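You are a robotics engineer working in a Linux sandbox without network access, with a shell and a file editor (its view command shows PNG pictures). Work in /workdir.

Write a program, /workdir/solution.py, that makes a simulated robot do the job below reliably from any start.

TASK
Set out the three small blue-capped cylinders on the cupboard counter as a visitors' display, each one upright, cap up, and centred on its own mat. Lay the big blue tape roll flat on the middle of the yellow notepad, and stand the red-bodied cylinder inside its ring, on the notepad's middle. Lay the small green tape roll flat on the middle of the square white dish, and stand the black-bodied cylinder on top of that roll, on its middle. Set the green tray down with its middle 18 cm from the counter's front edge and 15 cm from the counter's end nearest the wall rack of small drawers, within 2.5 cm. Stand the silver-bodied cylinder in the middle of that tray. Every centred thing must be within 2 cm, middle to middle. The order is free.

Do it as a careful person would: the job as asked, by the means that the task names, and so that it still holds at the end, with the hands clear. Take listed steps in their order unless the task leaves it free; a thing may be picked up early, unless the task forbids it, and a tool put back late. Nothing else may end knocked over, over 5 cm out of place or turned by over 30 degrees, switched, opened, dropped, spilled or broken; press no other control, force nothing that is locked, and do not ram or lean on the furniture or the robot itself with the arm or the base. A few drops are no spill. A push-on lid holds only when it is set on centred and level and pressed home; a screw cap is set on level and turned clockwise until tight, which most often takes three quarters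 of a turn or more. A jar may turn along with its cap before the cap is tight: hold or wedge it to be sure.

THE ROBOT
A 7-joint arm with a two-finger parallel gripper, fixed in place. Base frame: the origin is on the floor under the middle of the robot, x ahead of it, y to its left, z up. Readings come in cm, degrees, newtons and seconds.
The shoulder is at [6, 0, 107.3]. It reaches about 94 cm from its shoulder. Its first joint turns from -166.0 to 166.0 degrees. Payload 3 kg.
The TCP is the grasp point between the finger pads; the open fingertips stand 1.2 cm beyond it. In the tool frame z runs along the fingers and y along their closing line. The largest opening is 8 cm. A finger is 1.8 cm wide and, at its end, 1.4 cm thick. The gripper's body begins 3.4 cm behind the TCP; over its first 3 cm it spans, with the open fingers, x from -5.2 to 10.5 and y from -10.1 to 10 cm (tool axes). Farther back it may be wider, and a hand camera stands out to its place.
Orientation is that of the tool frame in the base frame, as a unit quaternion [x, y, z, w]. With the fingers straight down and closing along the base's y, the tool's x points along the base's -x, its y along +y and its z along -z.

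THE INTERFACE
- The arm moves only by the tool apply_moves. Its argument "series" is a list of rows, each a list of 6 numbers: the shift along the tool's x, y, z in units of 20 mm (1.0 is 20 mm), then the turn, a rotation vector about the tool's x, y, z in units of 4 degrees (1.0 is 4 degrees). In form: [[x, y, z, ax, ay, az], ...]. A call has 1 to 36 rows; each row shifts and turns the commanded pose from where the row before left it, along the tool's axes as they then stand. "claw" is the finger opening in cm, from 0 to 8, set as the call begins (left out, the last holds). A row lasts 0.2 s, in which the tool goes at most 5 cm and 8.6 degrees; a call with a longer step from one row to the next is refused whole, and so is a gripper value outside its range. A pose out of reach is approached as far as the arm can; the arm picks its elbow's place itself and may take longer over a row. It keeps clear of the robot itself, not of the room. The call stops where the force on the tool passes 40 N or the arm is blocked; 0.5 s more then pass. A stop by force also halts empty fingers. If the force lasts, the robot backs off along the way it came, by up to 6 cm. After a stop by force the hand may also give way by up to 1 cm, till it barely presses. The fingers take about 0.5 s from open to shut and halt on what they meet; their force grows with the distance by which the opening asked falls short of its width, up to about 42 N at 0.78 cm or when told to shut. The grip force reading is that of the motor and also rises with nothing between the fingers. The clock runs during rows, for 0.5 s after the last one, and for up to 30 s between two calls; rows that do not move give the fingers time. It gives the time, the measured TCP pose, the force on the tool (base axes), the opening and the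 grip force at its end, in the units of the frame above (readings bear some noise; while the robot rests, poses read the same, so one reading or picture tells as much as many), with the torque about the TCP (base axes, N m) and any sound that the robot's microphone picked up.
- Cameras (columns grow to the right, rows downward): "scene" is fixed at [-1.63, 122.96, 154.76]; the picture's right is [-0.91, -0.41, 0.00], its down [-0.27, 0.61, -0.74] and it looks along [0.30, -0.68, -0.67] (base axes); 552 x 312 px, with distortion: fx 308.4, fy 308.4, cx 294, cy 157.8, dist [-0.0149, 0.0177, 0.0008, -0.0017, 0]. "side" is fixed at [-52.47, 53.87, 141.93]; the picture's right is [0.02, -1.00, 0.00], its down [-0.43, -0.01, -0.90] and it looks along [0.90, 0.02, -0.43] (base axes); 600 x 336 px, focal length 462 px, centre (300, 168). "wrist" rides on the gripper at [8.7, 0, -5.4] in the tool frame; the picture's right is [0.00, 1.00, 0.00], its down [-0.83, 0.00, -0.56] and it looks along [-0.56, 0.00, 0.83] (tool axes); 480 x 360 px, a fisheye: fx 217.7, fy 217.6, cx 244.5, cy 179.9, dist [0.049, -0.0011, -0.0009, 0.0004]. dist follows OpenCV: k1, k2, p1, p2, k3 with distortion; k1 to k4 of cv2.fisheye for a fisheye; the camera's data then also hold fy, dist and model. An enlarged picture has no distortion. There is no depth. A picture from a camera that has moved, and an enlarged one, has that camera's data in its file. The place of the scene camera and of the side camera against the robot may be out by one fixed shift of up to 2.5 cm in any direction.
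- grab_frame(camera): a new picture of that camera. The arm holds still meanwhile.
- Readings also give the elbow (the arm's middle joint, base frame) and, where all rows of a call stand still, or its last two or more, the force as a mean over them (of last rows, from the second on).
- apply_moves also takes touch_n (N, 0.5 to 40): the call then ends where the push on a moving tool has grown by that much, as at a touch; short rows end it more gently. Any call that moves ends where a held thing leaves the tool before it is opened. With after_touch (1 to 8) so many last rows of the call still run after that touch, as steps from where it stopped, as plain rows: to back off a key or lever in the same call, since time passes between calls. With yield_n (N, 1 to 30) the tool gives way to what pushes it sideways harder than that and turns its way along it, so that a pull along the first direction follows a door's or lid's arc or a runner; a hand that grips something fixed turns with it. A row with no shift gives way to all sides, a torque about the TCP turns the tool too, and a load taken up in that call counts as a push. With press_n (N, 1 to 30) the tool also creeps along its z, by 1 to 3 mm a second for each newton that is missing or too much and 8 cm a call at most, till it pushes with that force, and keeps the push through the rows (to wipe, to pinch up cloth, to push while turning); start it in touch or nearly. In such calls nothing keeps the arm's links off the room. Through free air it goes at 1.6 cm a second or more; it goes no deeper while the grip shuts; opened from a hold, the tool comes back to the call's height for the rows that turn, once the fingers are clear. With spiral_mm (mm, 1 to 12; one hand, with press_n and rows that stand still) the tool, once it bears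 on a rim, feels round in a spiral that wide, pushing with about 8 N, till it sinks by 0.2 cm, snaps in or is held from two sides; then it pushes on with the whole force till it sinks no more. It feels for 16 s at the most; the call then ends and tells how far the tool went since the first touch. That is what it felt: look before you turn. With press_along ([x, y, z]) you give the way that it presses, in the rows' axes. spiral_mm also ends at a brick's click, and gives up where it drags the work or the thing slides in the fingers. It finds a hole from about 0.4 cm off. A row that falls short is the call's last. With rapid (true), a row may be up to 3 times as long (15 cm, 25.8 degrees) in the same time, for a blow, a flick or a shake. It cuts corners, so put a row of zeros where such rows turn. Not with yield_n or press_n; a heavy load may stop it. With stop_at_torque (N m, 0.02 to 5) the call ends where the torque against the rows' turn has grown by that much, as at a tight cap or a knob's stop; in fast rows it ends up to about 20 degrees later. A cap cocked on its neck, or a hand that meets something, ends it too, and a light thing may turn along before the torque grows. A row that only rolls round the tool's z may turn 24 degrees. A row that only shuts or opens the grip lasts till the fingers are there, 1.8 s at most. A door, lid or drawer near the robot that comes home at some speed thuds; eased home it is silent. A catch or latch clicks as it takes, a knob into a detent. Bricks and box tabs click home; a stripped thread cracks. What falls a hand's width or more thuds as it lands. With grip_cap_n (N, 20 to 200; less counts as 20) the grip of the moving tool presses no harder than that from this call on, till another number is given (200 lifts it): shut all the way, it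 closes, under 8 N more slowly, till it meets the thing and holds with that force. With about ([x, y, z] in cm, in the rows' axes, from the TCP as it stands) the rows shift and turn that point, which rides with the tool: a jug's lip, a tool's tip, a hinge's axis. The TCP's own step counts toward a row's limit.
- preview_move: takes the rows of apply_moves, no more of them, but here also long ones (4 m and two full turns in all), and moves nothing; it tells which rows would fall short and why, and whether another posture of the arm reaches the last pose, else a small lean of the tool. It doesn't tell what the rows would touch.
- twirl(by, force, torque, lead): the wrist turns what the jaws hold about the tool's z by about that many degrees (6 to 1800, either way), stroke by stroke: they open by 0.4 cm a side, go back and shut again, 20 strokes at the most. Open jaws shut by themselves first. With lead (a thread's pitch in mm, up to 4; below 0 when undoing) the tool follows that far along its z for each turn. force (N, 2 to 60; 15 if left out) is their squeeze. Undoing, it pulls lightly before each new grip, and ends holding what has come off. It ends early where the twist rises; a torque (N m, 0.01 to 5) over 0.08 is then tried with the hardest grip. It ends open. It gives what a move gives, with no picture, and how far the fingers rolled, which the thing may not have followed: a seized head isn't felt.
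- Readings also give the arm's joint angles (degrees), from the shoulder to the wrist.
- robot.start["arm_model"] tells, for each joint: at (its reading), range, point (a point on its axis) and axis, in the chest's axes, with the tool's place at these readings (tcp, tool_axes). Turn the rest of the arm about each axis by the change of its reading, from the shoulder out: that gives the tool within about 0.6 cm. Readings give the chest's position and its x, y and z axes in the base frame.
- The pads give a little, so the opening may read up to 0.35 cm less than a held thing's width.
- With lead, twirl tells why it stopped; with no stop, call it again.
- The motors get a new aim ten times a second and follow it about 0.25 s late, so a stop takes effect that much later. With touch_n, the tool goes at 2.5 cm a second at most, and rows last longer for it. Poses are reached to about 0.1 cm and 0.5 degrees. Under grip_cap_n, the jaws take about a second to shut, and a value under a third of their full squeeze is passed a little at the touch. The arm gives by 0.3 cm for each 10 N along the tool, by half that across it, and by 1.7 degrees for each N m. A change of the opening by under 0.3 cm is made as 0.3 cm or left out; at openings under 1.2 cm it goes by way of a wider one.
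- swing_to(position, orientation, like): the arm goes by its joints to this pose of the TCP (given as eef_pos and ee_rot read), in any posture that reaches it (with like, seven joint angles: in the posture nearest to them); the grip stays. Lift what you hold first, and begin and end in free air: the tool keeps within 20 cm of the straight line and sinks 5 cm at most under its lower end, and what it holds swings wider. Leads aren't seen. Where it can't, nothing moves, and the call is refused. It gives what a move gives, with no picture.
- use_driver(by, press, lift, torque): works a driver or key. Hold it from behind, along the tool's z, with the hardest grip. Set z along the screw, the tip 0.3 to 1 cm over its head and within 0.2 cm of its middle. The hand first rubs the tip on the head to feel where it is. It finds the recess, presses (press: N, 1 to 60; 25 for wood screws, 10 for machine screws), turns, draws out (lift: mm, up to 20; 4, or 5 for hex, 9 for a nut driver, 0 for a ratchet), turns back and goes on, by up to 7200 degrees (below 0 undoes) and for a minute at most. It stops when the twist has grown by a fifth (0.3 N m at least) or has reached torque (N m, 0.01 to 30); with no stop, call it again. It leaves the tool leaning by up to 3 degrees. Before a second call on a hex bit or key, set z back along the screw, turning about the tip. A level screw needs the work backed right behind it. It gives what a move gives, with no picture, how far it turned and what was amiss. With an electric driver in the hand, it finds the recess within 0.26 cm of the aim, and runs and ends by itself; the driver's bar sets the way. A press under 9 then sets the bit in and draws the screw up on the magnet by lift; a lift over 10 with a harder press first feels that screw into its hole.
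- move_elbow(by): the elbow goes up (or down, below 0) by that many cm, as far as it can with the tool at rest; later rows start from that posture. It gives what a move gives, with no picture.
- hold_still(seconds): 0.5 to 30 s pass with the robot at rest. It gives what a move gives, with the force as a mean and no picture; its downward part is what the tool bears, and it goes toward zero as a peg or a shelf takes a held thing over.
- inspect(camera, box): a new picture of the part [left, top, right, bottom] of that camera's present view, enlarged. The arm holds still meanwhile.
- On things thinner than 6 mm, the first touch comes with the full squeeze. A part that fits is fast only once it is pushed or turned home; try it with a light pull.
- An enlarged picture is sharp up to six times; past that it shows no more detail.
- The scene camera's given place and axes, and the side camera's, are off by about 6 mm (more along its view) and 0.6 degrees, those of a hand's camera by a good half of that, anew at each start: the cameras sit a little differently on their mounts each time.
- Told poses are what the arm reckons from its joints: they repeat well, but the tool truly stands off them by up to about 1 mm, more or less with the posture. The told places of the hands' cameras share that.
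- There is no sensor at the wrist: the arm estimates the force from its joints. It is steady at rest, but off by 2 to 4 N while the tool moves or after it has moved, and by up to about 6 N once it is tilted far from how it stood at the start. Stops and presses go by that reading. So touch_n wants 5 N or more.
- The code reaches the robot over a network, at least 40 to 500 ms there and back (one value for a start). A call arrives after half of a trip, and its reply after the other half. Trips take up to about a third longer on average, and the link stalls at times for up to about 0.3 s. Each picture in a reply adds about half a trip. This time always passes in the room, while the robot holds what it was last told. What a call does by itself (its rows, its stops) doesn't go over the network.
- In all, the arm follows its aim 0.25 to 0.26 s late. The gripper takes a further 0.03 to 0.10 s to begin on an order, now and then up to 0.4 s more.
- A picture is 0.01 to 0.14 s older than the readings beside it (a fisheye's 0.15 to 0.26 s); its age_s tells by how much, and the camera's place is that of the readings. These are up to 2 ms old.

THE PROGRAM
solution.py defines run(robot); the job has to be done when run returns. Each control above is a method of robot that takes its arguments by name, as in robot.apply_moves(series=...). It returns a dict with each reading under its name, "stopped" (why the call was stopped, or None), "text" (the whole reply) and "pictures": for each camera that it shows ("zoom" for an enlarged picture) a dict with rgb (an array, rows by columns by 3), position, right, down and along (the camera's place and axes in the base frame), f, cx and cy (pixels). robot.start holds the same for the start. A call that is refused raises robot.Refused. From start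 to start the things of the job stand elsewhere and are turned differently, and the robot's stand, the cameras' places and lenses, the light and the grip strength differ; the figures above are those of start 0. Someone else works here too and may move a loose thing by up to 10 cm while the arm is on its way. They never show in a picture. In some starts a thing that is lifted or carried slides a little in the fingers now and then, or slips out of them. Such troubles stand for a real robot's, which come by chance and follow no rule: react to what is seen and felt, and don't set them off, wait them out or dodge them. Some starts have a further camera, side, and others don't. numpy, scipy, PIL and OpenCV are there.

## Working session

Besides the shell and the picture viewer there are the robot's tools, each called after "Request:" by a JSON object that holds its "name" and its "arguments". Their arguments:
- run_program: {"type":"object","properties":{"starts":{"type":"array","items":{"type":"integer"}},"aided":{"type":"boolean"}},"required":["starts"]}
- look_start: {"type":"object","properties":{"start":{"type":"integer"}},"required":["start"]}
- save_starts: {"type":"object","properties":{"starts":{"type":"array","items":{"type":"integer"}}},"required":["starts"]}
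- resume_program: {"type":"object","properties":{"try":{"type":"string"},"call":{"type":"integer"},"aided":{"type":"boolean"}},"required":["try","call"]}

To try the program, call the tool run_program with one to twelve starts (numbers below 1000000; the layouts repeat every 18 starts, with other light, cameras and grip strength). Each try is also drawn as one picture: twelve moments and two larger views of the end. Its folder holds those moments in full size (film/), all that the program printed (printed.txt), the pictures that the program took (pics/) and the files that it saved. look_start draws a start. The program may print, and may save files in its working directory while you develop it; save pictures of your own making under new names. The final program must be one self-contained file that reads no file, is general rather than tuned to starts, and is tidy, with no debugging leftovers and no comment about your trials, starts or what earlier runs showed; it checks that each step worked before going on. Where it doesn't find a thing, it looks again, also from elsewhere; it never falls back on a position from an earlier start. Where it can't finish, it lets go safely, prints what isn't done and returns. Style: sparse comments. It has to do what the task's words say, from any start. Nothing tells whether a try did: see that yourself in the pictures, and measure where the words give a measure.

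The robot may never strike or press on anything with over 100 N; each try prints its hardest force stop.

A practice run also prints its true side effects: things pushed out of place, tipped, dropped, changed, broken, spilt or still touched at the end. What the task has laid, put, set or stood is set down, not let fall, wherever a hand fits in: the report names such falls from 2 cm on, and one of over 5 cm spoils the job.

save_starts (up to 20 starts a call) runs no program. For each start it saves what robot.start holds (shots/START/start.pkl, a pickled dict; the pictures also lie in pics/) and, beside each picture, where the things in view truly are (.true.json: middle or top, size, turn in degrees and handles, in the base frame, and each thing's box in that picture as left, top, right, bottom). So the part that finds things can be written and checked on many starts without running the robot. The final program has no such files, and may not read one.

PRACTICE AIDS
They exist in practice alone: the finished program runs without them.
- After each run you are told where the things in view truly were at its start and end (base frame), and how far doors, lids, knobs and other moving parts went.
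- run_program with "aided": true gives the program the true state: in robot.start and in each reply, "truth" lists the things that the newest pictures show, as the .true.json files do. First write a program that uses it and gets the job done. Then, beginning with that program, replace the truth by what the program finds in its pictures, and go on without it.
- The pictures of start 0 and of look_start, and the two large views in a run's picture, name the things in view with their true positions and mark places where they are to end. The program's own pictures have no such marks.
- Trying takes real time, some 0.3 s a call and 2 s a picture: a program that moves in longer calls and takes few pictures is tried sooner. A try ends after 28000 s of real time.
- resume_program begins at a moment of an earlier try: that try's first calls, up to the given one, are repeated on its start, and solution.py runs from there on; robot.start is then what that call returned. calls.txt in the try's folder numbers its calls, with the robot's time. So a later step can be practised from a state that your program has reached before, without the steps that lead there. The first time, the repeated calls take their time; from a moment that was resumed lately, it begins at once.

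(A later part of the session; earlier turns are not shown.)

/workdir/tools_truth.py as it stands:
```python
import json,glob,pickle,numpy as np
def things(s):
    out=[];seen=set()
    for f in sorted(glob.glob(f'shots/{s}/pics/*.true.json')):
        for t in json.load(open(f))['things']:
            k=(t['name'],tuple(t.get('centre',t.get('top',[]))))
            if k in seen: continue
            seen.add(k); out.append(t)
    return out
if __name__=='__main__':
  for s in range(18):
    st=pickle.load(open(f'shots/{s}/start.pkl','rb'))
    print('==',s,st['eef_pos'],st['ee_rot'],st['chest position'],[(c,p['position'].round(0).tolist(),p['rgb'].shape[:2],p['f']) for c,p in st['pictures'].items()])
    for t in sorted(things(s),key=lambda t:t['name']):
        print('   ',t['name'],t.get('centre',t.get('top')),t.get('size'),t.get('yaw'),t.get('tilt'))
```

View /workdir/pics/m_scene0.png

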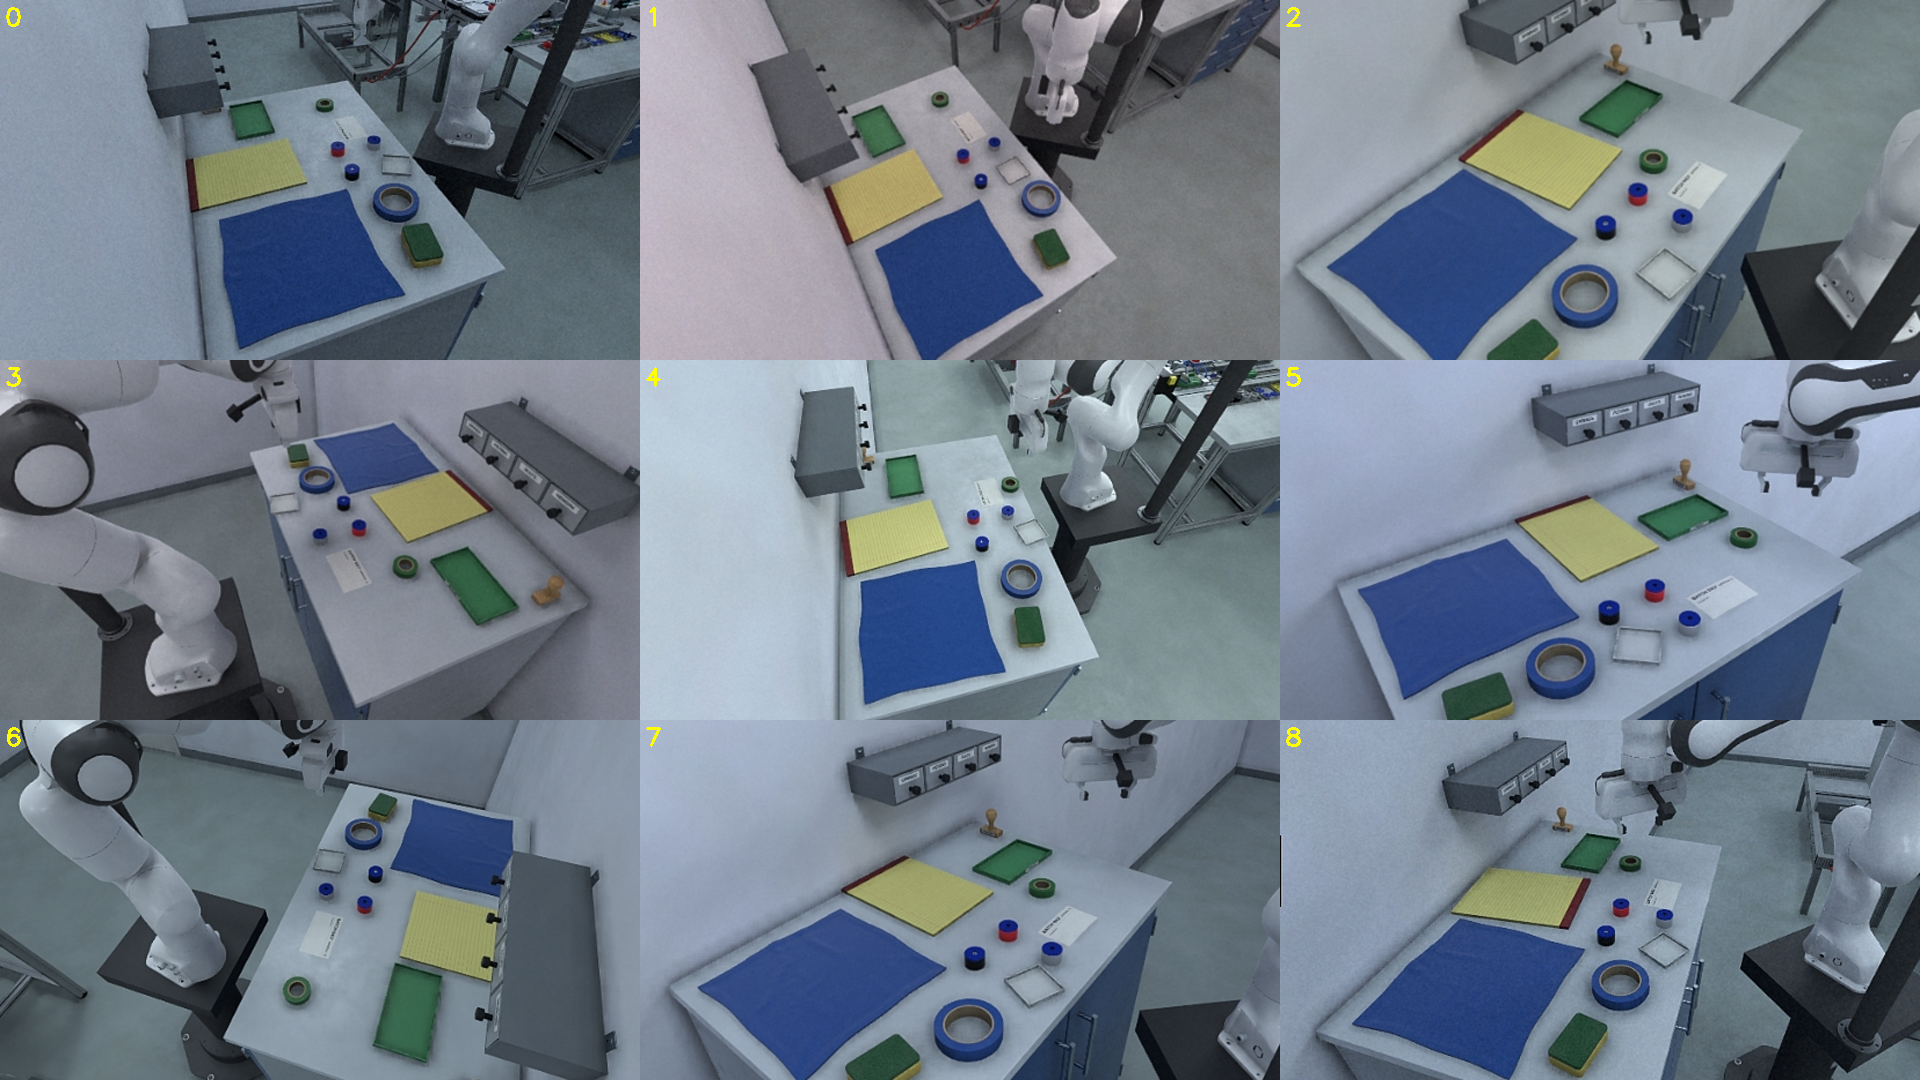

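View /workdir/pics/m_scene1.png

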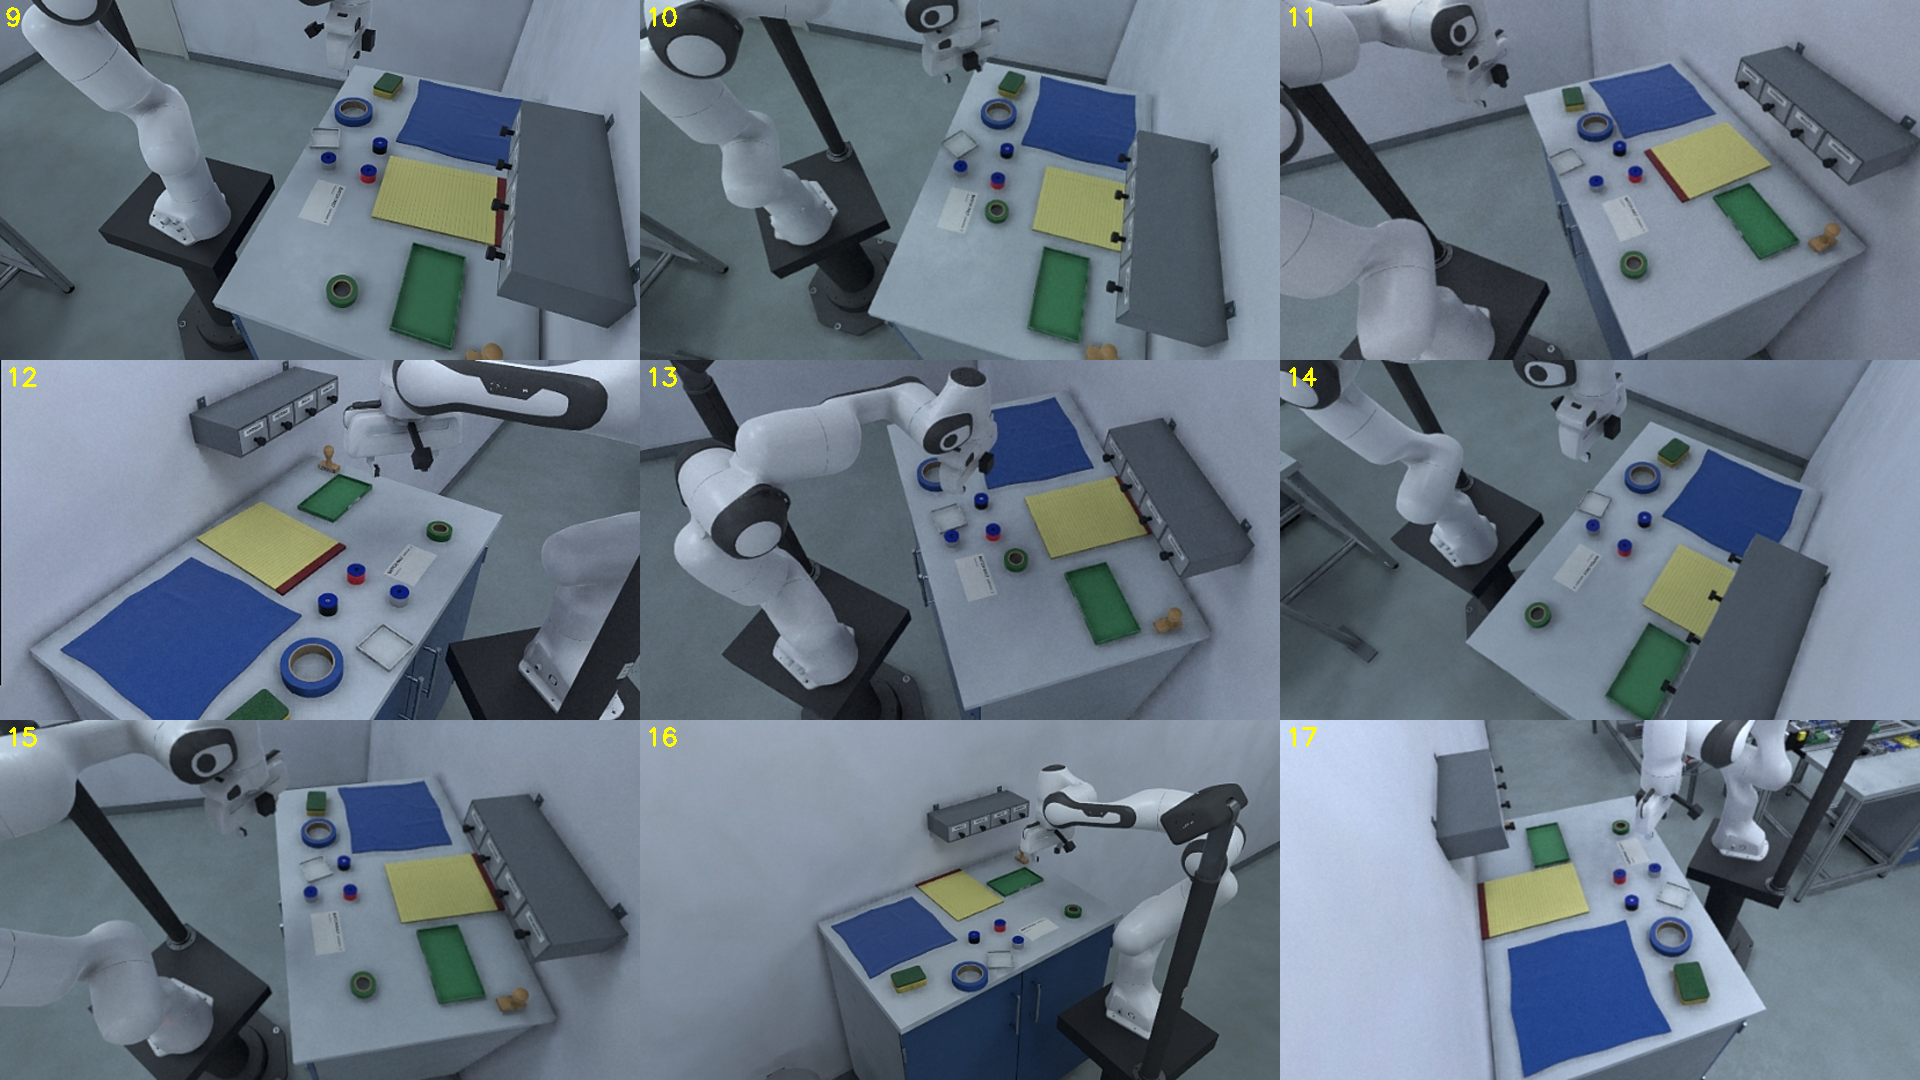

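View /workdir/pics/m_wrist0.png

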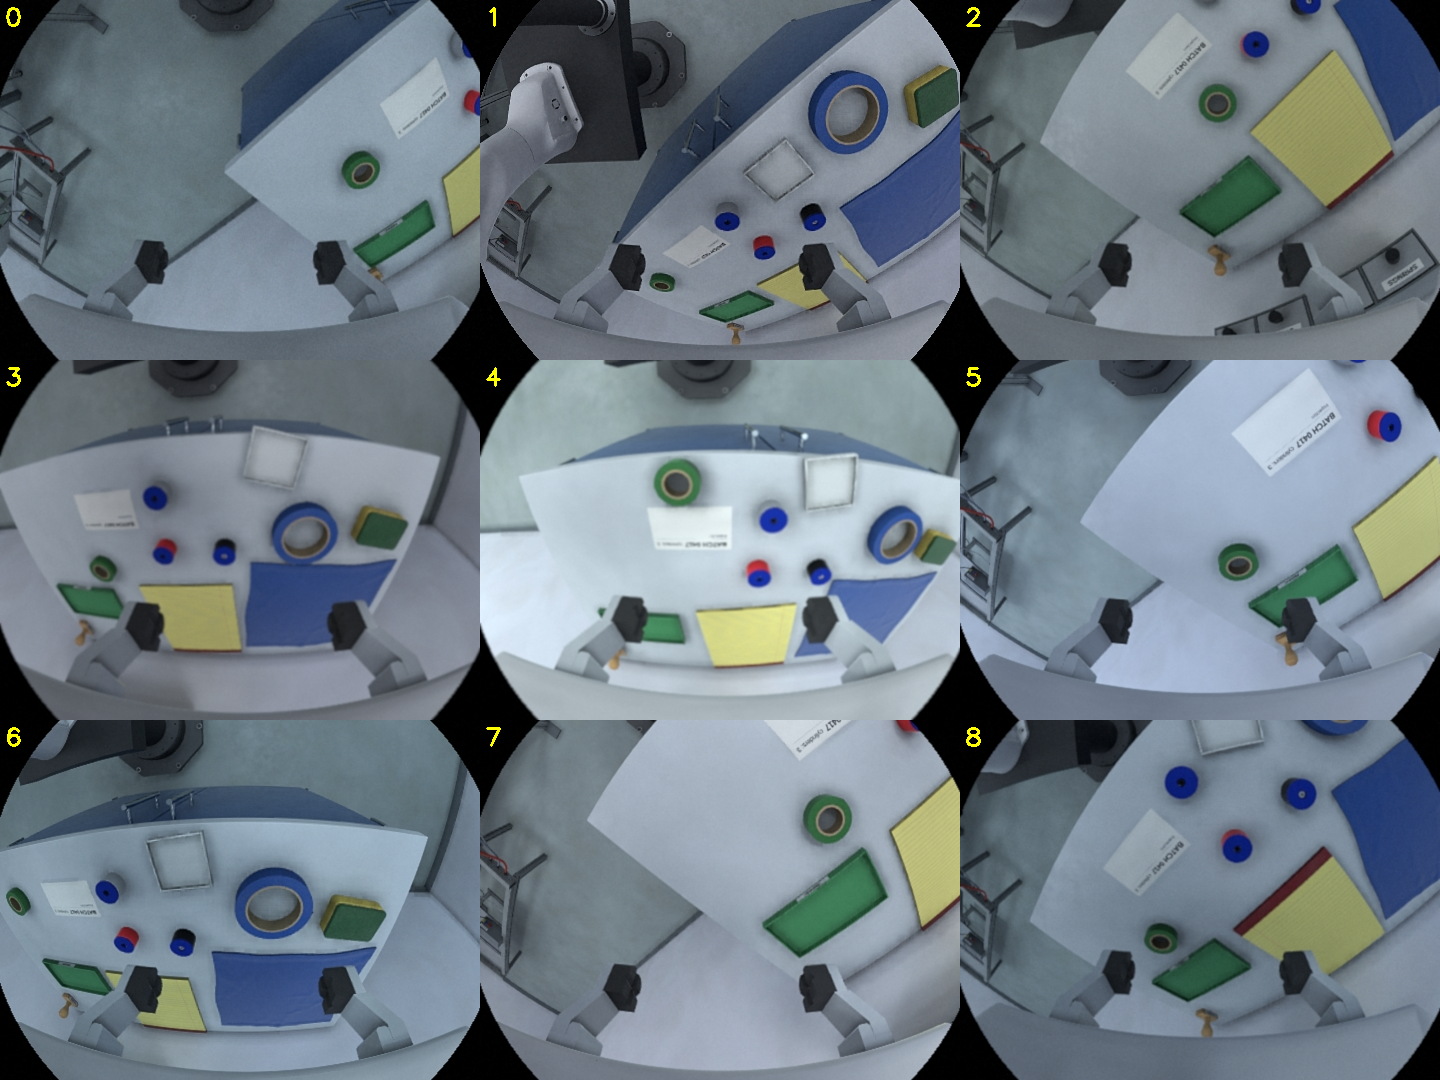

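```bash
cd /workdir && cat > cframe.py <<'E'
from tools_truth import *
def frame(s):
    c=[t for t in things(s) if t['name']=='cupboard counter'][0]
    a=np.radians(c['yaw']+180); u=np.array([np.cos(a),np.sin(a)]); v=np.array([-u[1],u[0]])
    o=np.array(c['top'][:2])-22*u-46*v
    return o,u,v
if __name__=='__main__':
  for s in range(18):
    o,u,v=frame(s)
    f=lambda p:'(%5.1f,%5.1f)'%((np.array(p[:2])-o)@u,(np.array(p[:2])-o)@v)
    d={}
    for t in things(s): d.setdefault(t['name'],t.get('centre',t.get('top')))
    r=lambda p:np.hypot(p[0]-6,p[1])
    print(s,'sh',f([6,0]),*[n.split()[0][:4]+f(d[n])+'r%.0f'%r(d[n]) for n in ('notepad','finished goods tray','masking tape','insulating tape','weighing dish')],*[n+f(d[n]) for n in d if 'drawer' in n])
E
python3 cframe.py
cat > solution.py <<'E'
import numpy as np, pickle, time
from scipy.spatial.transform import Rotation as Rot

def run(robot):
    st={'r':robot.start}
    def go(p,R,claw=None,step=3.0,turn=8.0,**kw):
        p0=np.array(st['r']['eef_pos']);R0=Rot.from_quat(st['r']['ee_rot'])
        rv=(R0.inv()*R).as_rotvec()
        n=int(max(1,np.ceil(np.linalg.norm(p-p0)/step),np.ceil(np.degrees(np.linalg.norm(rv))/turn)))
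        rows=[]
        for i in range(n):
            Ri=R0*Rot.from_rotvec(rv*i/n)
            rows.append(list(Ri.inv().apply((p-p0)/n)/2)+list(np.degrees(rv)/n/4))
        if claw is not None: kw['claw']=claw
        t=time.time()
        r=robot.apply_moves(series=[[float(x) for x in a] for a in rows],**kw); st['r']=r
        print('go',n,round(time.time()-t,2),r['text'],list(r['pictures']),np.round(np.array(r['eef_pos'])-p,2))
        return r
    def down(yaw,tilt=0):
        return Rot.from_euler('z',yaw,degrees=True)*Rot.from_quat([0,1,0,0])*Rot.from_euler('y',tilt,degrees=True)
    def px(cam,p):
        c=robot.start['pictures'][cam];d=np.array(p)-c['position']
        return c['cx']+c['f']*(d@c['right'])/(d@c['along']),c['cy']+c['f']*(d@c['down'])/(d@c['along'])
    p=np.array([45.,20,103])
    for yaw in (0,90,180):
        go(p,down(yaw-0.01*yaw))
        for cam in ('side','scene'):
            x,y=px(cam,p+[0,0,10]);w=75 if cam=='side' else 70
            try:
                r=robot.inspect(camera=cam,box=[int(x-w),int(max(0,y-w)),int(x+w),int(y+w)])
                print({k:(v.shape if k=='rgb' else v) for k,v in r['pictures']['zoom'].items()})
            except robot.Refused as e: print(e)
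    r=go(np.array([50.,10,118]),down(178,20))
    r=robot.grab_frame(camera='wrist');print(r['text'],r.keys())
    r=robot.inspect(camera='wrist',box=[0,0,480,360]);print(r['text'],{k:(v.shape if k=='rgb' else v) for k,v in r['pictures']['zoom'].items()})
    r=robot.inspect(camera='wrist',box=[140,60,340,260]);print({k:(v.shape if k=='rgb' else v) for k,v in r['pictures']['zoom'].items()})
    r=robot.preview_move(series=[[30,0,0,0,0,0]]);print(r)
E
```

```text
0 sh (-33.7, 26.8) note( 47.0, 41.1)r82 fini( 40.6, 15.4)r75 mask( 14.0, 67.0)r62 insu( 15.4, 16.4)r50 weig(  6.9, 53.5)r49
1 sh (-28.7, 21.7) note( 47.0, 41.1)r78 fini( 39.1, 17.0)r68 mask(  7.9, 67.0)r58 insu( 14.6, 15.2)r44 weig(  9.1, 54.0)r50
2 sh (-23.7, 21.7) note( 45.0, 43.5)r72 fini( 40.4, 18.6)r64 mask( 14.0, 67.0)r59 insu( 23.1, 31.3)r48 weig(  5.3, 54.5)r44 pistons drawer( 54.2, 29.7) bolts drawer( 54.2, 20.3)
3 sh (-27.0, 31.0) note( 44.6, 44.2)r73 fini( 38.2, 15.0)r67 mask( 16.6, 66.7)r56 insu( 25.4, 25.5)r53 weig(  4.0, 60.9)r43
4 sh (-27.0, 26.0) note( 45.6, 42.1)r74 fini( 39.2, 16.2)r67 mask( 12.4, 67.1)r57 insu(  4.1, 30.1)r31 weig(  3.9, 51.4)r40
5 sh (-33.8, 21.7) note( 47.0, 41.0)r83 fini( 39.0, 17.0)r73 mask( 14.0, 67.0)r66 insu( 23.2, 12.7)r58 weig( 10.8, 53.2)r55
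6 sh (-22.0, 21.0) note( 47.0, 41.0)r72 fini( 37.1, 18.2)r59 mask( 12.4, 67.7)r58 insu( 11.9, 14.5)r35 weig(  5.8, 54.7)r44
7 sh (-28.7, 21.7) note( 47.0, 41.1)r78 fini( 37.1, 15.3)r66 mask( 10.0, 67.1)r60 insu( 23.8, 22.9)r52 weig(  7.6, 51.5)r47 rework drawer( 54.2, 10.9) bolts drawer( 54.2, 20.3)
8 sh (-33.8, 21.7) note( 45.5, 43.2)r82 fini( 37.0, 17.3)r71 mask( 12.6, 65.6)r64 insu( 24.1, 20.5)r58 weig(  6.7, 52.4)r51
9 sh (-22.0, 26.0) note( 38.7, 41.2)r63 fini( 40.6, 15.8)r63 mask(  8.6, 65.1)r50 insu( 24.1, 10.0)r49 weig(  4.6, 52.1)r37
10 sh (-33.8, 21.7) note( 47.0, 41.0)r83 fini( 41.4, 16.4)r75 mask( 14.0, 67.0)r66 insu( 22.1, 32.8)r57 weig(  5.7, 52.4)r50
11 sh (-33.8, 21.7) note( 41.7, 40.3)r78 fini( 41.4, 17.3)r75 mask( 16.8, 65.2)r67 insu(  8.4, 17.4)r42 weig(  4.3, 55.4)r51
12 sh (-23.7, 26.7) note( 43.6, 42.6)r69 fini( 41.4, 17.2)r66 mask( 14.0, 67.0)r55 insu( 11.2, 16.9)r36 weig(  5.3, 55.3)r41 springs drawer( 54.2, 39.0)
13 sh (-28.8, 26.8) note( 47.0, 41.0)r77 fini( 39.4, 15.2)r69 mask( 10.5, 66.4)r56 insu( 23.1, 32.4)r52 weig( 10.0, 50.7)r46
14 sh (-27.0, 26.0) note( 47.0, 41.0)r76 fini( 41.6, 17.1)r69 mask( 11.6, 66.7)r56 insu( 11.6, 14.4)r40 weig(  4.1, 50.9)r40
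15 sh (-28.8, 16.7) note( 47.0, 41.0)r80 fini( 41.1, 17.4)r70 mask( 14.0, 67.0)r66 insu( 18.5, 14.7)r47 weig( 11.5, 52.9)r54
16 sh (-22.0, 21.0) note( 47.0, 41.0)r72 fini( 40.2, 18.4)r62 mask(  5.4, 65.1)r52 insu( 11.5, 14.9)r34 weig(  6.7, 52.4)r43 pistons drawer( 54.2, 29.7)
17 sh (-33.8, 21.7) note( 47.0, 41.0)r83 fini( 38.3, 18.8)r72 mask( 14.0, 67.0)r66 insu( 12.0, 18.8)r46 weig(  6.9, 53.4)r51
```

Request:
{"name": "run_program", "arguments": {"starts": [3]}}

```text
start 3: the program ran to its end; ended at 11 s after 14 calls; force stops 0; side effects: none; picture: runs/002_start3/film.png
truly, at the start (base frame, cm): masking tape middle [49.6, 35.7, 90.7], turned -88.0 degrees; notepad middle [77.6, 13.2, 89.9], turned -87.0 degrees; finished large-bore cylinder middle [53.0, 11.0, 90.7], turned 180.0 degrees; insulating tape middle [58.4, -5.5, 90.4], turned -87.0 degrees; weighing dish top [37.0, 29.9, 89.8], turned -101.0 degrees; finished small-bore cylinder middle [53.0, 22.0, 90.7], turned 180.0 degrees; finished goods tray middle [71.2, -16.0, 90.2], turned -90.0 degrees; cupboard counter top [55.0, 15.0, 89.5], turned 180.0 degrees; finished large-bore cylinder middle [42.0, 12.0, 90.7], turned 180.0 degrees; finished goods tray top [71.2, -16.0, 89.8], turned -90.0 degrees; weighing dish middle [37.0, 29.9, 90.0], turned -101.0 degrees; cylinder cap middle [42.0, 12.0, 92.0], turned 180.0 degrees; cylinder cap middle [53.0, 22.0, 92.0], turned 180.0 degrees; cylinder cap middle [53.0, 11.0, 92.0], turned 180.0 degrees; sponge middle [48.0, 50.0, 91.1]; batch card middle [45.0, 0.0, 89.7], its own corners [[41.2, 6.3, 89.5], [41.2, -6.4, 89.5], [48.8, -6.4, 89.5], [48.8, 6.3, 89.5]], 100% lying open
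truly, at the end (base frame, cm): masking tape middle [49.6, 35.7, 90.7], turned -88.0 degrees; notepad middle [77.6, 13.2, 89.9], turned -87.0 degrees; finished large-bore cylinder middle [53.0, 11.0, 90.7], turned 180.0 degrees; insulating tape middle [58.4, -5.5, 90.4], turned -87.0 degrees; weighing dish top [37.0, 29.9, 89.8], turned -101.0 degrees; finished small-bore cylinder middle [53.0, 22.0, 90.7], turned 180.0 degrees; finished goods tray middle [71.2, -16.0, 90.2], turned -90.0 degrees; cupboard counter top [55.0, 15.0, 89.5], turned 180.0 degrees; finished large-bore cylinder middle [42.0, 12.0, 90.7], turned 180.0 degrees; finished goods tray top [71.2, -16.0, 89.8], turned -90.0 degrees; cylinder cap middle [53.0, 11.0, 92.0], turned 180.0 degrees; cylinder cap middle [42.0, 12.0, 92.0], turned 180.0 degrees; large piston middle [53.0, 11.0, 91.0], turned 180.0 degrees; large piston middle [42.0, 12.0, 91.0], turned 120.0 degrees; cylinder cap middle [53.0, 22.0, 92.0], turned 180.0 degrees; small piston middle [53.0, 22.0, 91.0], turned 150.0 degrees
truly, parts that move: springs drawer slides from 0 (shut) to 105 (open) mm: 0 at the start, 0 to 0 on the way, 0 at the end
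49, -0.672 ]), 'along': array([ 0.2556,  0.6216, -0.7405]), 'f': 695.9, 'cx': 324.9, 'cy': 323.0, 'age_s': 0.022, 'rgb': (315, 552, 3)}
go 12 0.71 t: 8.1
eef_pos: [45.01, 20.04, 102.93]
ee_rot: [1.0, -0.017, 0.003, 0.001]
contact_force: [-1.2, -1.8, 0.3]
torque: [0.1, -0.14, 0.01]
finger_gap: 8.01
grasp_force: 0.1
joint angles: [53.3, -17.5, -25.4, 142.4, -9.5, 53.7, -143.5]
elbow: [7.39, -4.1, 139.72]
joints allow a turn about the tool's z of: [270.0, -100.0]
chest position: [0.01, -0.0, 107.31]
chest axes: [[1.0, 0.0, 0.0], [0.0, 1.0, 0.0], [0.0, 0.0, 1.0]] [] [ 0.01  0.04 -0.07]
{'position': array([-17.77,  70.35, 129.05]), 'right': array([-0.5741, -0.8188,  0.    ]), 'down': array([-0.2603,  0.1825, -0.9481]), 'along': array([ 0.7763, -0.5443, -0.3179]), 'f': 1033.9, 'cx': 235.0, 'cy': 300.2, 'age_s': 0.023, 'rgb': (336, 600, 3)}
{'position': array([ 22.56, -50.7 , 163.7 ]), 'right': array([ 0.9249, -0.3803,  0.    ]), 'down': array([-0.2816, -0.6849, -0.672 ]), 'along': array([ 0.2556,  0.6216, -0.7405]), 'f': 695.9, 'cx': 324.9, 'cy': 323.0, 'age_s': 0.043, 'rgb': (315, 552, 3)}
go 7 0.49 t: 10.2
eef_pos: [49.98, 9.95, 117.99]
ee_rot: [0.985, -0.018, 0.171, 0.001]
contact_force: [0.6, -0.5, -0.1]
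torque: [-0.1, -0.06, 0.07]
finger_gap: 8.01
grasp_force: 0.0
joint angles: [44.8, -34.2, -25.4, 137.6, -25.6, 57.5, -146.0]
elbow: [0.3, -10.69, 137.59]
joints allow a turn about the tool's z of: [330.0, -90.0]
chest position: [0.01, -0.0, 107.31]
chest axes: [[1.0, 0.0, 0.0], [0.0, 1.0, 0.0], [0.0, 0.0, 1.0]] [] [-0.02 -0.05 -0.01]
taken dict_keys(['stopped', 'text', 'taken', 'pictures'])
0.51 times; it has an f, cx and cy of its own {'position': array([ 56.22,   9.77, 125.81]), 'right': array([-0.0362, -0.9993, -0.0027]), 'down': array([-0.9674,  0.0344,  0.251 ]), 'along': array([-0.2507,  0.0117, -0.968 ]), 'f': 111.9, 'cx': 239.8, 'cy': 239.8, 'age_s': 0.195, 'rgb': (480, 480, 3)}
{'position': array([ 56.22,   9.76, 125.81]), 'right': array([-0.0364, -0.9993, -0.0026]), 'down': array([-0.9674,  0.0347,  0.2509]), 'along': array([-0.2507,  0.0117, -0.968 ]), 'f': 444.3, 'cx': 252.3, 'cy': 293.3, 'age_s': 0.186, 'rgb': (480, 480, 3)}
{'stopped': None, 'text': 'would fall short: row 1 (row 1: the arm is stretched; short by 26.6 cm and 0.0 degrees; no clear posture reaches the last pose from here)', 'would fall short': 'row 1 (row 1: the arm is stretched; short by 26.6 cm and 0.0 degrees; no clear posture reaches the last pose from here)', 'pictures': {}}
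```

```bash
cd /workdir && ls -R runs/002_start3 | head -60; cat runs/002_start3/calls.txt; head -30 runs/002_start3/printed.txt; python3 -c "
import cv2,glob,numpy as np
fs=sorted(glob.glob('runs/002_start3/pics/*zoom*.png'));print(fs)
ims=[cv2.resize(cv2.imread(f),(600,336)) for f in fs[:6]]
cv2.imwrite('pics/a.png',np.vstack([np.hstack(ims[0::2]),np.hstack(ims[1::2])]))
cv2.imwrite('pics/b.png',np.hstack([cv2.imread(f) for f in fs[6:]]))
"
```

```text
runs/002_start3:
calls.txt
film
film.png
pics
printed.txt
solution.py

runs/002_start3/film:
00_0s.png
01_0s.png
02_5s.png
03_5s.png
04_5s.png
05_5s.png
06_10s.png
07_10s.png
08_10s.png
09_10s.png
10_11s.png
11_11s.png

runs/002_start3/pics:
000_scene.json
000_scene.png
000_side.json
000_side.png
000_wrist.json
000_wrist.png
002_zoom.json
002_zoom.png
003_zoom.json
003_zoom.png
005_zoom.json
005_zoom.png
006_zoom.json
006_zoom.png
009_zoom.json
009_zoom.png
010_zoom.json
010_zoom.png
013_wrist.json
013_wrist.png
014_zoom.json
014_zoom.png
015_zoom.json
015_zoom.png
1 1.8 s apply_moves
2 1.8 s inspect
3 1.9 s inspect
4 4.9 s apply_moves
5 5.0 s inspect
6 5.1 s inspect
7 8.1 s apply_moves
8 8.1 s inspect
9 8.2 s inspect
10 10.2 s apply_moves
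11 10.3 s grab_frame
12 10.4 s inspect
13 10.4 s inspect
14 10.5 s preview_move
go 6 0.43 t: 1.8
eef_pos: [45.03, 20.0, 103.04]
ee_rot: [0.0, 1.0, 0.001, -0.001]
contact_force: [-2.5, 0.8, 1.9]
torque: [-0.15, -0.34, -0.01]
finger_gap: 8.01
grasp_force: 0.0
joint angles: [30.8, -15.9, -3.6, 142.3, -1.1, 53.6, 28.0]
elbow: [5.6, -0.78, 139.9]
joints allow a turn about the tool's z of: [90.0, -280.0]
chest position: [0.0, -0.0, 107.31]
chest axes: [[1.0, 0.0, 0.0], [0.0, 1.0, 0.0], [0.0, 0.0, 1.0]] [] [0.03 0.   0.04]
{'position': array([-17.77,  70.35, 129.05]), 'right': array([-0.5741, -0.8188,  0.    ]), 'down': array([-0.2603,  0.1825, -0.9481]), 'along': array([ 0.7763, -0.5443, -0.3179]), 'f': 1033.9, 'cx': 235.0, 'cy': 300.2, 'age_s': 0.027, 'rgb': (336, 600, 3)}
{'position': array([ 22.56, -50.7 , 163.7 ]), 'right': array([ 0.9249, -0.3803,  0.    ]), 'down': array([-0.2816, -0.6849, -0.672 ]), 'along': array([ 0.2556,  0.6216, -0.7405]), 'f': 695.9, 'cx': 324.9, 'cy': 323.0, 'age_s': 0.024, 'rgb': (315, 552, 3)}
go 12 0.68 t: 4.9
eef_pos: [44.98, 20.03, 102.97]
ee_rot: [-0.703, 0.711, 0.0, -0.001]
contact_force: [-1.5, 1.3, 0.8]
torque: [-0.12, -0.25, 0.06]
finger_gap: 8.01
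grasp_force: 0.2
joint angles: [40.4, -16.2, -12.9, 142.3, -4.5, 53.7, -58.8]
elbow: [6.39, -2.09, 139.9]
joints allow a turn about the tool's z of: [180.0, -190.0]
chest position: [0.01, -0.0, 107.31]
chest axes: [[1.0, 0.0, 0.0], [0.0, 1.0, 0.0], [0.0, 0.0, 1.0]] [] [-0.02  0.03 -0.03]
{'position': array([-17.77,  70.35, 129.05]), 'right': array([-0.5741, -0.8188,  0.    ]), 'down': array([-0.2603,  0.1825, -0.9481]), 'along': array([ 0.7763, -0.5443, -0.3179]), 'f': 1033.9, 'cx': 235.0, 'cy': 300.2, 'age_s': 0.035, 'rgb': (336, 600, 3)}
{'position': array([ 22.56, -50.7 , 163.7 ]), 'right': array([ 0.9249, -0.3803,  0.    ]), 'down': array([-0.2816, -0.6849, -0.672 ]), 'along': array([ 0.2556,  0.6216, -0.7405]), 'f': 695.9, 'cx': 324.9, 'cy': 323.0, 'age_s': 0.022, 'rgb': (315, 552, 3)}
go 12 0.71 t: 8.1
eef_pos: [45.01, 20.04, 102.93]
['runs/002_start3/pics/002_zoom.png', 'runs/002_start3/pics/003_zoom.png', 'runs/002_start3/pics/005_zoom.png', 'runs/002_start3/pics/006_zoom.png', 'runs/002_start3/pics/009_zoom.png', 'runs/002_start3/pics/010_zoom.png', 'runs/002_start3/pics/014_zoom.png', 'runs/002_start3/pics/015_zoom.png']
```

View /workdir/pics/a.png

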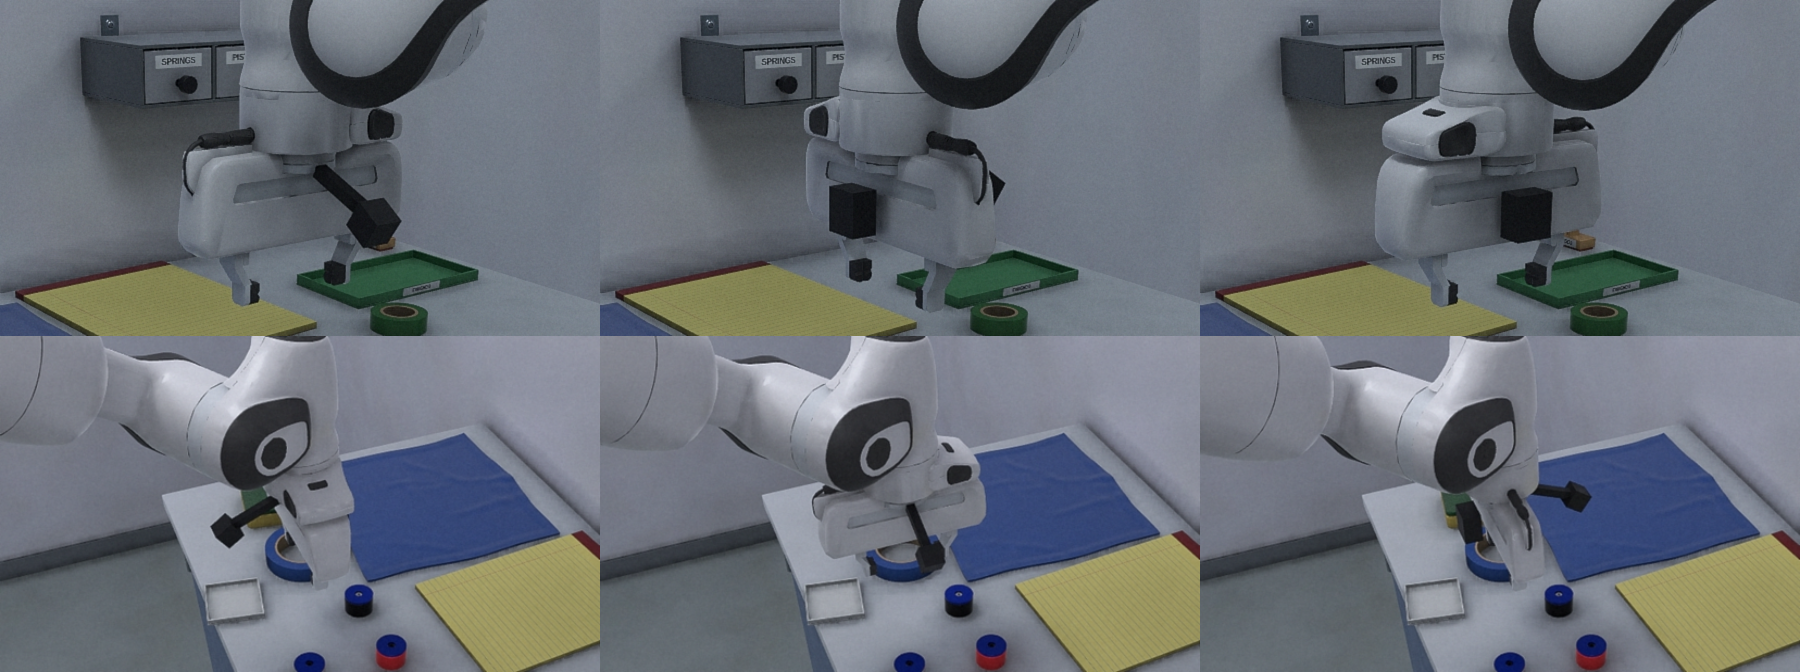

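View /workdir/pics/b.png

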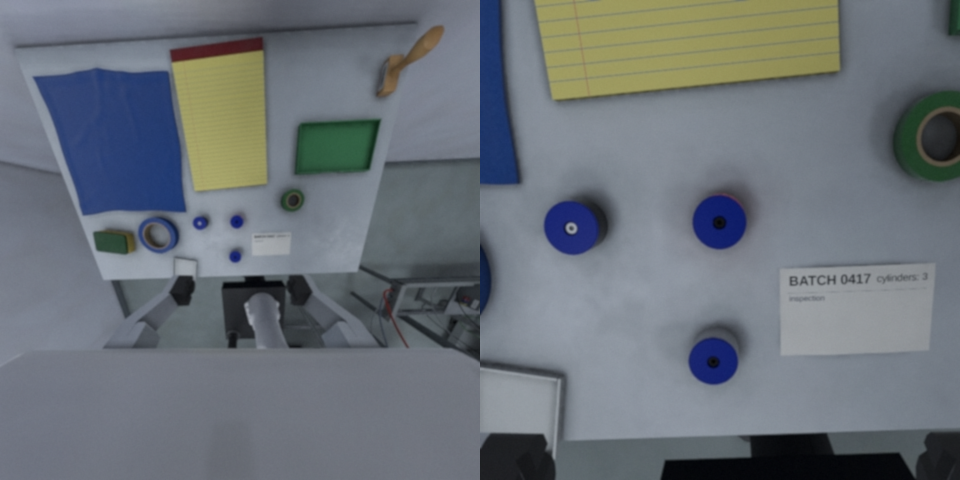

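```bash
cd /workdir && cat > solution.py <<'E'
import numpy as np, pickle, time
from scipy.spatial.transform import Rotation as Rot
def orient(yaw,tilt=0):
    return Rot.from_euler('z',yaw,degrees=True)*Rot.from_quat([0,1,0,0])*Rot.from_euler('y',tilt,degrees=True)
def run(robot):
    st={'r':robot.start,'yaw':0.,'tilt':0.}
    views=[]
    def go(p,yaw,tilt):
        p=np.array(p,float)
        p0=np.array(st['r']['eef_pos']);R0=Rot.from_quat(st['r']['ee_rot'])
        n=int(max(1,np.ceil(np.linalg.norm(p-p0)/3),np.ceil(np.hypot(yaw-st['yaw'],tilt-st['tilt'])/7)))
        rows=[];q=p0
        for i in range(1,n+1):
            s=i/n
            R=orient(st['yaw']+s*(yaw-st['yaw']),st['tilt']+s*(tilt-st['tilt']));q1=p0+s*(p-p0)
            rows.append([float(x) for x in list(R0.inv().apply(q1-q)/2)+list((R0.inv()*R).as_rotvec(degrees=True)/4)])
            R0=R;q=q1
        rows.append([0.]*6)
        for i in range(0,len(rows),36):
            r=robot.apply_moves(series=rows[i:i+36])
        st.update(r=r,yaw=yaw,tilt=tilt)
        print(n,r['stopped'],np.round(np.array(r['eef_pos'])-p,2),r['joint angles'],r['elbow'],yaw,tilt)
    def snap():
        r=robot.grab_frame(camera='wrist')
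        views.append(dict(pic=r['pictures']['wrist'],pos=st['r']['eef_pos'],rot=st['r']['ee_rot'],truth=r.get('truth')))
    S=np.array([6.,0])
    pol=lambda r,a,z:[6+r*np.cos(np.radians(a)),r*np.sin(np.radians(a)),z]
    p=robot.start['eef_pos'];az=np.degrees(np.arctan2(p[1],p[0]-6))
    T=robot.start['truth'];T=T['things'] if isinstance(T,dict) else T
    c=[t for t in T if t['name']=='cupboard counter'][0];pad=[t for t in T if t['name']=='notepad'][0]['centre']
    a=(c['yaw']+180)%360;a=a-360 if a>180 else a
    u=np.array([np.cos(np.radians(a)),np.sin(np.radians(a))]);v=np.array([-u[1],u[0]]);o=np.array(c['top'][:2])-22*u-46*v
    at=lambda U,V,h:list(o+U*u+V*v)+[89.5+h]
    go(pol(34,az,130),az,-5);snap()
    an=np.degrees(np.arctan2(pad[1],pad[0]-6))
    go(pol(38,an-30,130),an-8,-15);snap()
    go(pol(38,an+30,130),an+8,-15);snap()
    go(at(12,58,24),a+190,20);snap()
    go(at(12,22,24),a+160,20);snap()
    go(at(18,45,18),a+90,10);snap()
    pickle.dump(views,open('views.pkl','wb'))
E
```

```text
(no output)
```

Request:
{"name": "run_program", "arguments": {"starts": [0,4], "aided": true}}

```text
start 0: the program ran to its end; ended at 20 s after 12 calls; force stops 0; side effects: none; picture: runs/003_start0/film.png
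truly, at the start (base frame, cm): masking tape middle [11.3, 62.2, 90.7], turned -135.0 degrees; notepad middle [53.0, 67.2, 89.9], turned -45.0 degrees; finished large-bore cylinder middle [33.2, 48.8, 90.7], turned -135.0 degrees; insulating tape middle [48.0, 27.4, 90.4], turned 141.0 degrees; weighing dish top [15.8, 47.6, 89.8], turned 108.0 degrees; finished small-bore cylinder middle [25.5, 56.6, 90.7], turned -135.0 degrees; finished goods tray middle [66.6, 44.5, 90.2], turned -45.0 degrees; cupboard counter top [31.8, 53.0, 89.5], turned -135.0 degrees; finished large-bore cylinder middle [24.7, 41.7, 90.7], turned -135.0 degrees; finished goods tray top [66.6, 44.5, 89.8], turned -45.0 degrees; batch card middle [35.4, 35.4, 89.7], its own corners [[28.2, 37.2, 89.5], [37.2, 28.2, 89.5], [42.5, 33.6, 89.5], [33.6, 42.5, 89.5]], 100% lying open; cylinder cap middle [24.7, 41.7, 92.0], turned -135.0 degrees; large piston middle [24.7, 41.7, 91.0], turned 165.0 degrees
truly, at the end (base frame, cm): masking tape middle [11.3, 62.2, 90.7], turned -135.0 degrees; notepad middle [53.0, 67.2, 89.9], turned -45.0 degrees; finished large-bore cylinder middle [33.2, 48.8, 90.7], turned -135.0 degrees; insulating tape middle [48.0, 27.4, 90.4], turned 141.0 degrees; weighing dish top [15.8, 47.6, 89.8], turned 108.0 degrees; finished small-bore cylinder middle [25.5, 56.6, 90.7], turned -135.0 degrees; finished goods tray middle [66.6, 44.5, 90.2], turned -45.0 degrees; cupboard counter top [31.8, 53.0, 89.5], turned -135.0 degrees; finished large-bore cylinder middle [24.7, 41.7, 90.7], turned -135.0 degrees; finished goods tray top [66.6, 44.5, 89.8], turned -45.0 degrees; cylinder cap middle [33.2, 48.8, 92.0], turned -135.0 degrees; large piston middle [33.2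, 48.8, 91.0], turned -135.0 degrees; cylinder cap middle [25.5, 56.6, 92.0], turned -135.0 degrees; cylinder cap middle [24.7, 41.7, 92.0], turned -135.0 degrees; large piston middle [24.7, 41.7, 91.0], turned 165.0 degrees; weighing dish middle [15.8, 47.6, 90.0], turned 108.0 degrees
truly, parts that move: bolts drawer slides from 0 (shut) to 105 (open) mm: 0 at the start, 0 to 0 on the way, 0 at the end; springs drawer slides from 0 (shut) to 105 (open) mm: 0 at the start, 0 to 0 on the way, 0 at the end
6 None [-0.01  0.02  0.01] [14.6, -39.4, -0.5, 122.3, -0.3, 92.0, 0.4] [-7.2, -3.49, 136.98] 13.684570340998148 -5
5 None [ 0.03 -0.01 -0.04] [26.2, -38.6, -2.7, 124.8, 4.1, 80.0, -23.3] [-5.69, -6.2, 137.09] 47.030875216611534 -15
13 None [-0.1  -0.16 -0.01] [64.8, -40.9, 14.9, 125.0, 6.2, 80.1, 13.8] [-2.21, -12.4, 136.39] 63.030875216611534 -15
26 None [ 0.08  0.01 -0.06] [86.4, -10.1, -4.9, 126.1, -13.5, 46.9, -145.6] [6.91, 2.5, 139.89] 235.0 20
12 None [ 0.06  0.04 -0.03] [65.8, -29.8, -23.1, 142.0, -23.0, 48.8, -149.1] [5.21, -9.7, 138.5] 205.0 20
11 None [-0.03  0.08 -0.11] [66.7, 2.3, 0.7, 114.7, -10.5, 67.3, -62.8] [9.69, 8.81, 138.51] 135.0 10

start 4: the program ran to its end; ended at 22 s after 12 calls; force stops 0; side effects: none; picture: runs/003_start4/film.png
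truly, at the start (base frame, cm): masking tape middle [45.4, 41.1, 90.7], turned -10.0 degrees; notepad middle [78.6, 16.1, 89.9], turned -84.0 degrees; finished large-bore cylinder middle [53.0, 16.0, 90.7], turned 180.0 degrees; insulating tape middle [37.1, 4.1, 90.4], turned 5.0 degrees; weighing dish top [36.9, 25.4, 89.8], turned 100.0 degrees; finished small-bore cylinder middle [53.0, 27.0, 90.7], turned 180.0 degrees; finished goods tray middle [72.2, -9.8, 90.2], turned -90.0 degrees; cupboard counter top [55.0, 20.0, 89.5], turned 180.0 degrees; finished large-bore cylinder middle [42.0, 17.0, 90.7], turned 180.0 degrees; finished goods tray top [72.2, -9.8, 89.8], turned -90.0 degrees; cylinder cap middle [42.0, 17.0, 92.0], turned 180.0 degrees; batch card middle [45.0, 5.0, 89.7], its own corners [[41.2, 11.3, 89.5], [41.2, -1.4, 89.5], [48.8, -1.4, 89.5], [48.8, 11.3, 89.5]], 100% lying open; cylinder cap middle [53.0, 16.0, 92.0], turned 180.0 degrees; weighing dish middle [36.9, 25.4, 90.0], turned 100.0 degrees; cylinder cap middle [53.0, 27.0, 92.0], turned 180.0 degrees
truly, at the end (base frame, cm): masking tape middle [45.4, 41.1, 90.7], turned -10.0 degrees; notepad middle [78.6, 16.1, 89.9], turned -84.0 degrees; finished large-bore cylinder middle [53.0, 16.0, 90.7], turned 180.0 degrees; insulating tape middle [37.1, 4.1, 90.4], turned 5.0 degrees; weighing dish top [36.9, 25.4, 89.8], turned 100.0 degrees; finished small-bore cylinder middle [53.0, 27.0, 90.7], turned 180.0 degrees; finished goods tray middle [72.2, -9.8, 90.2], turned -90.0 degrees; cupboard counter top [55.0, 20.0, 89.5], turned 180.0 degrees; finished large-bore cylinder middle [42.0, 17.0, 90.7], turned 180.0 degrees; finished goods tray top [72.2, -9.8, 89.8], turned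 -90.0 degrees; cylinder cap middle [53.0, 16.0, 92.0], turned 180.0 degrees; large piston middle [53.0, 16.0, 91.0], turned 180.0 degrees; cylinder cap middle [53.0, 27.0, 92.0], turned 180.0 degrees; cylinder cap middle [42.0, 17.0, 92.0], turned 180.0 degrees; large piston middle [42.0, 17.0, 91.0], turned 120.0 degrees; batch card middle [45.0, 5.0, 89.7], its own corners [[41.2, 11.3, 89.5], [41.2, -1.4, 89.5], [48.8, -1.4, 89.5], [48.8, 11.3, 89.5]], 100% lying open
truly, parts that move: bolts drawer slides from 0 (shut) to 105 (open) mm: 0 at the start, 0 to 0 on the way, 0 at the end; springs drawer slides from 0 (shut) to 105 (open) mm: 0 at the start, 0 to 0 on the way, 0 at the end
6 None [-0.05  0.07  0.06] [30.1, -39.9, -6.8, 122.3, -4.7, 92.2, 5.4] [-5.6, -7.8, 136.8] 18.992194689270924 -5
8 None [ 0.1  -0.12 -0.02] [19.9, -44.4, -24.8, 124.1, -16.0, 82.3, -5.5] [-8.59, -9.02, 135.1] 4.503736628700985 -15
13 None [-0.02  0.05  0.  ] [32.2, -39.1, 8.8, 124.7, 0.5, 79.9, 19.1] [-6.2, -6.19, 137.01] 20.503736628700985 -15
25 None [-0.04  0.06  0.04] [59.8, -19.1, -16.4, 133.6, -21.0, 49.9, -134.8] [6.59, -3.62, 139.8] 190.0 20
13 None [ 0.01 -0.01 -0.13] [32.2, -48.2, -30.8, 150.9, -37.2, 58.6, -137.1] [-7.71, -13.59, 133.61] 160.0 20
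11 None [-0.04  0.   -0.07] [35.1, -7.8, -8.7, 126.2, -11.1, 66.5, -58.6] [9.78, 1.18, 139.72] 90.0 10
```

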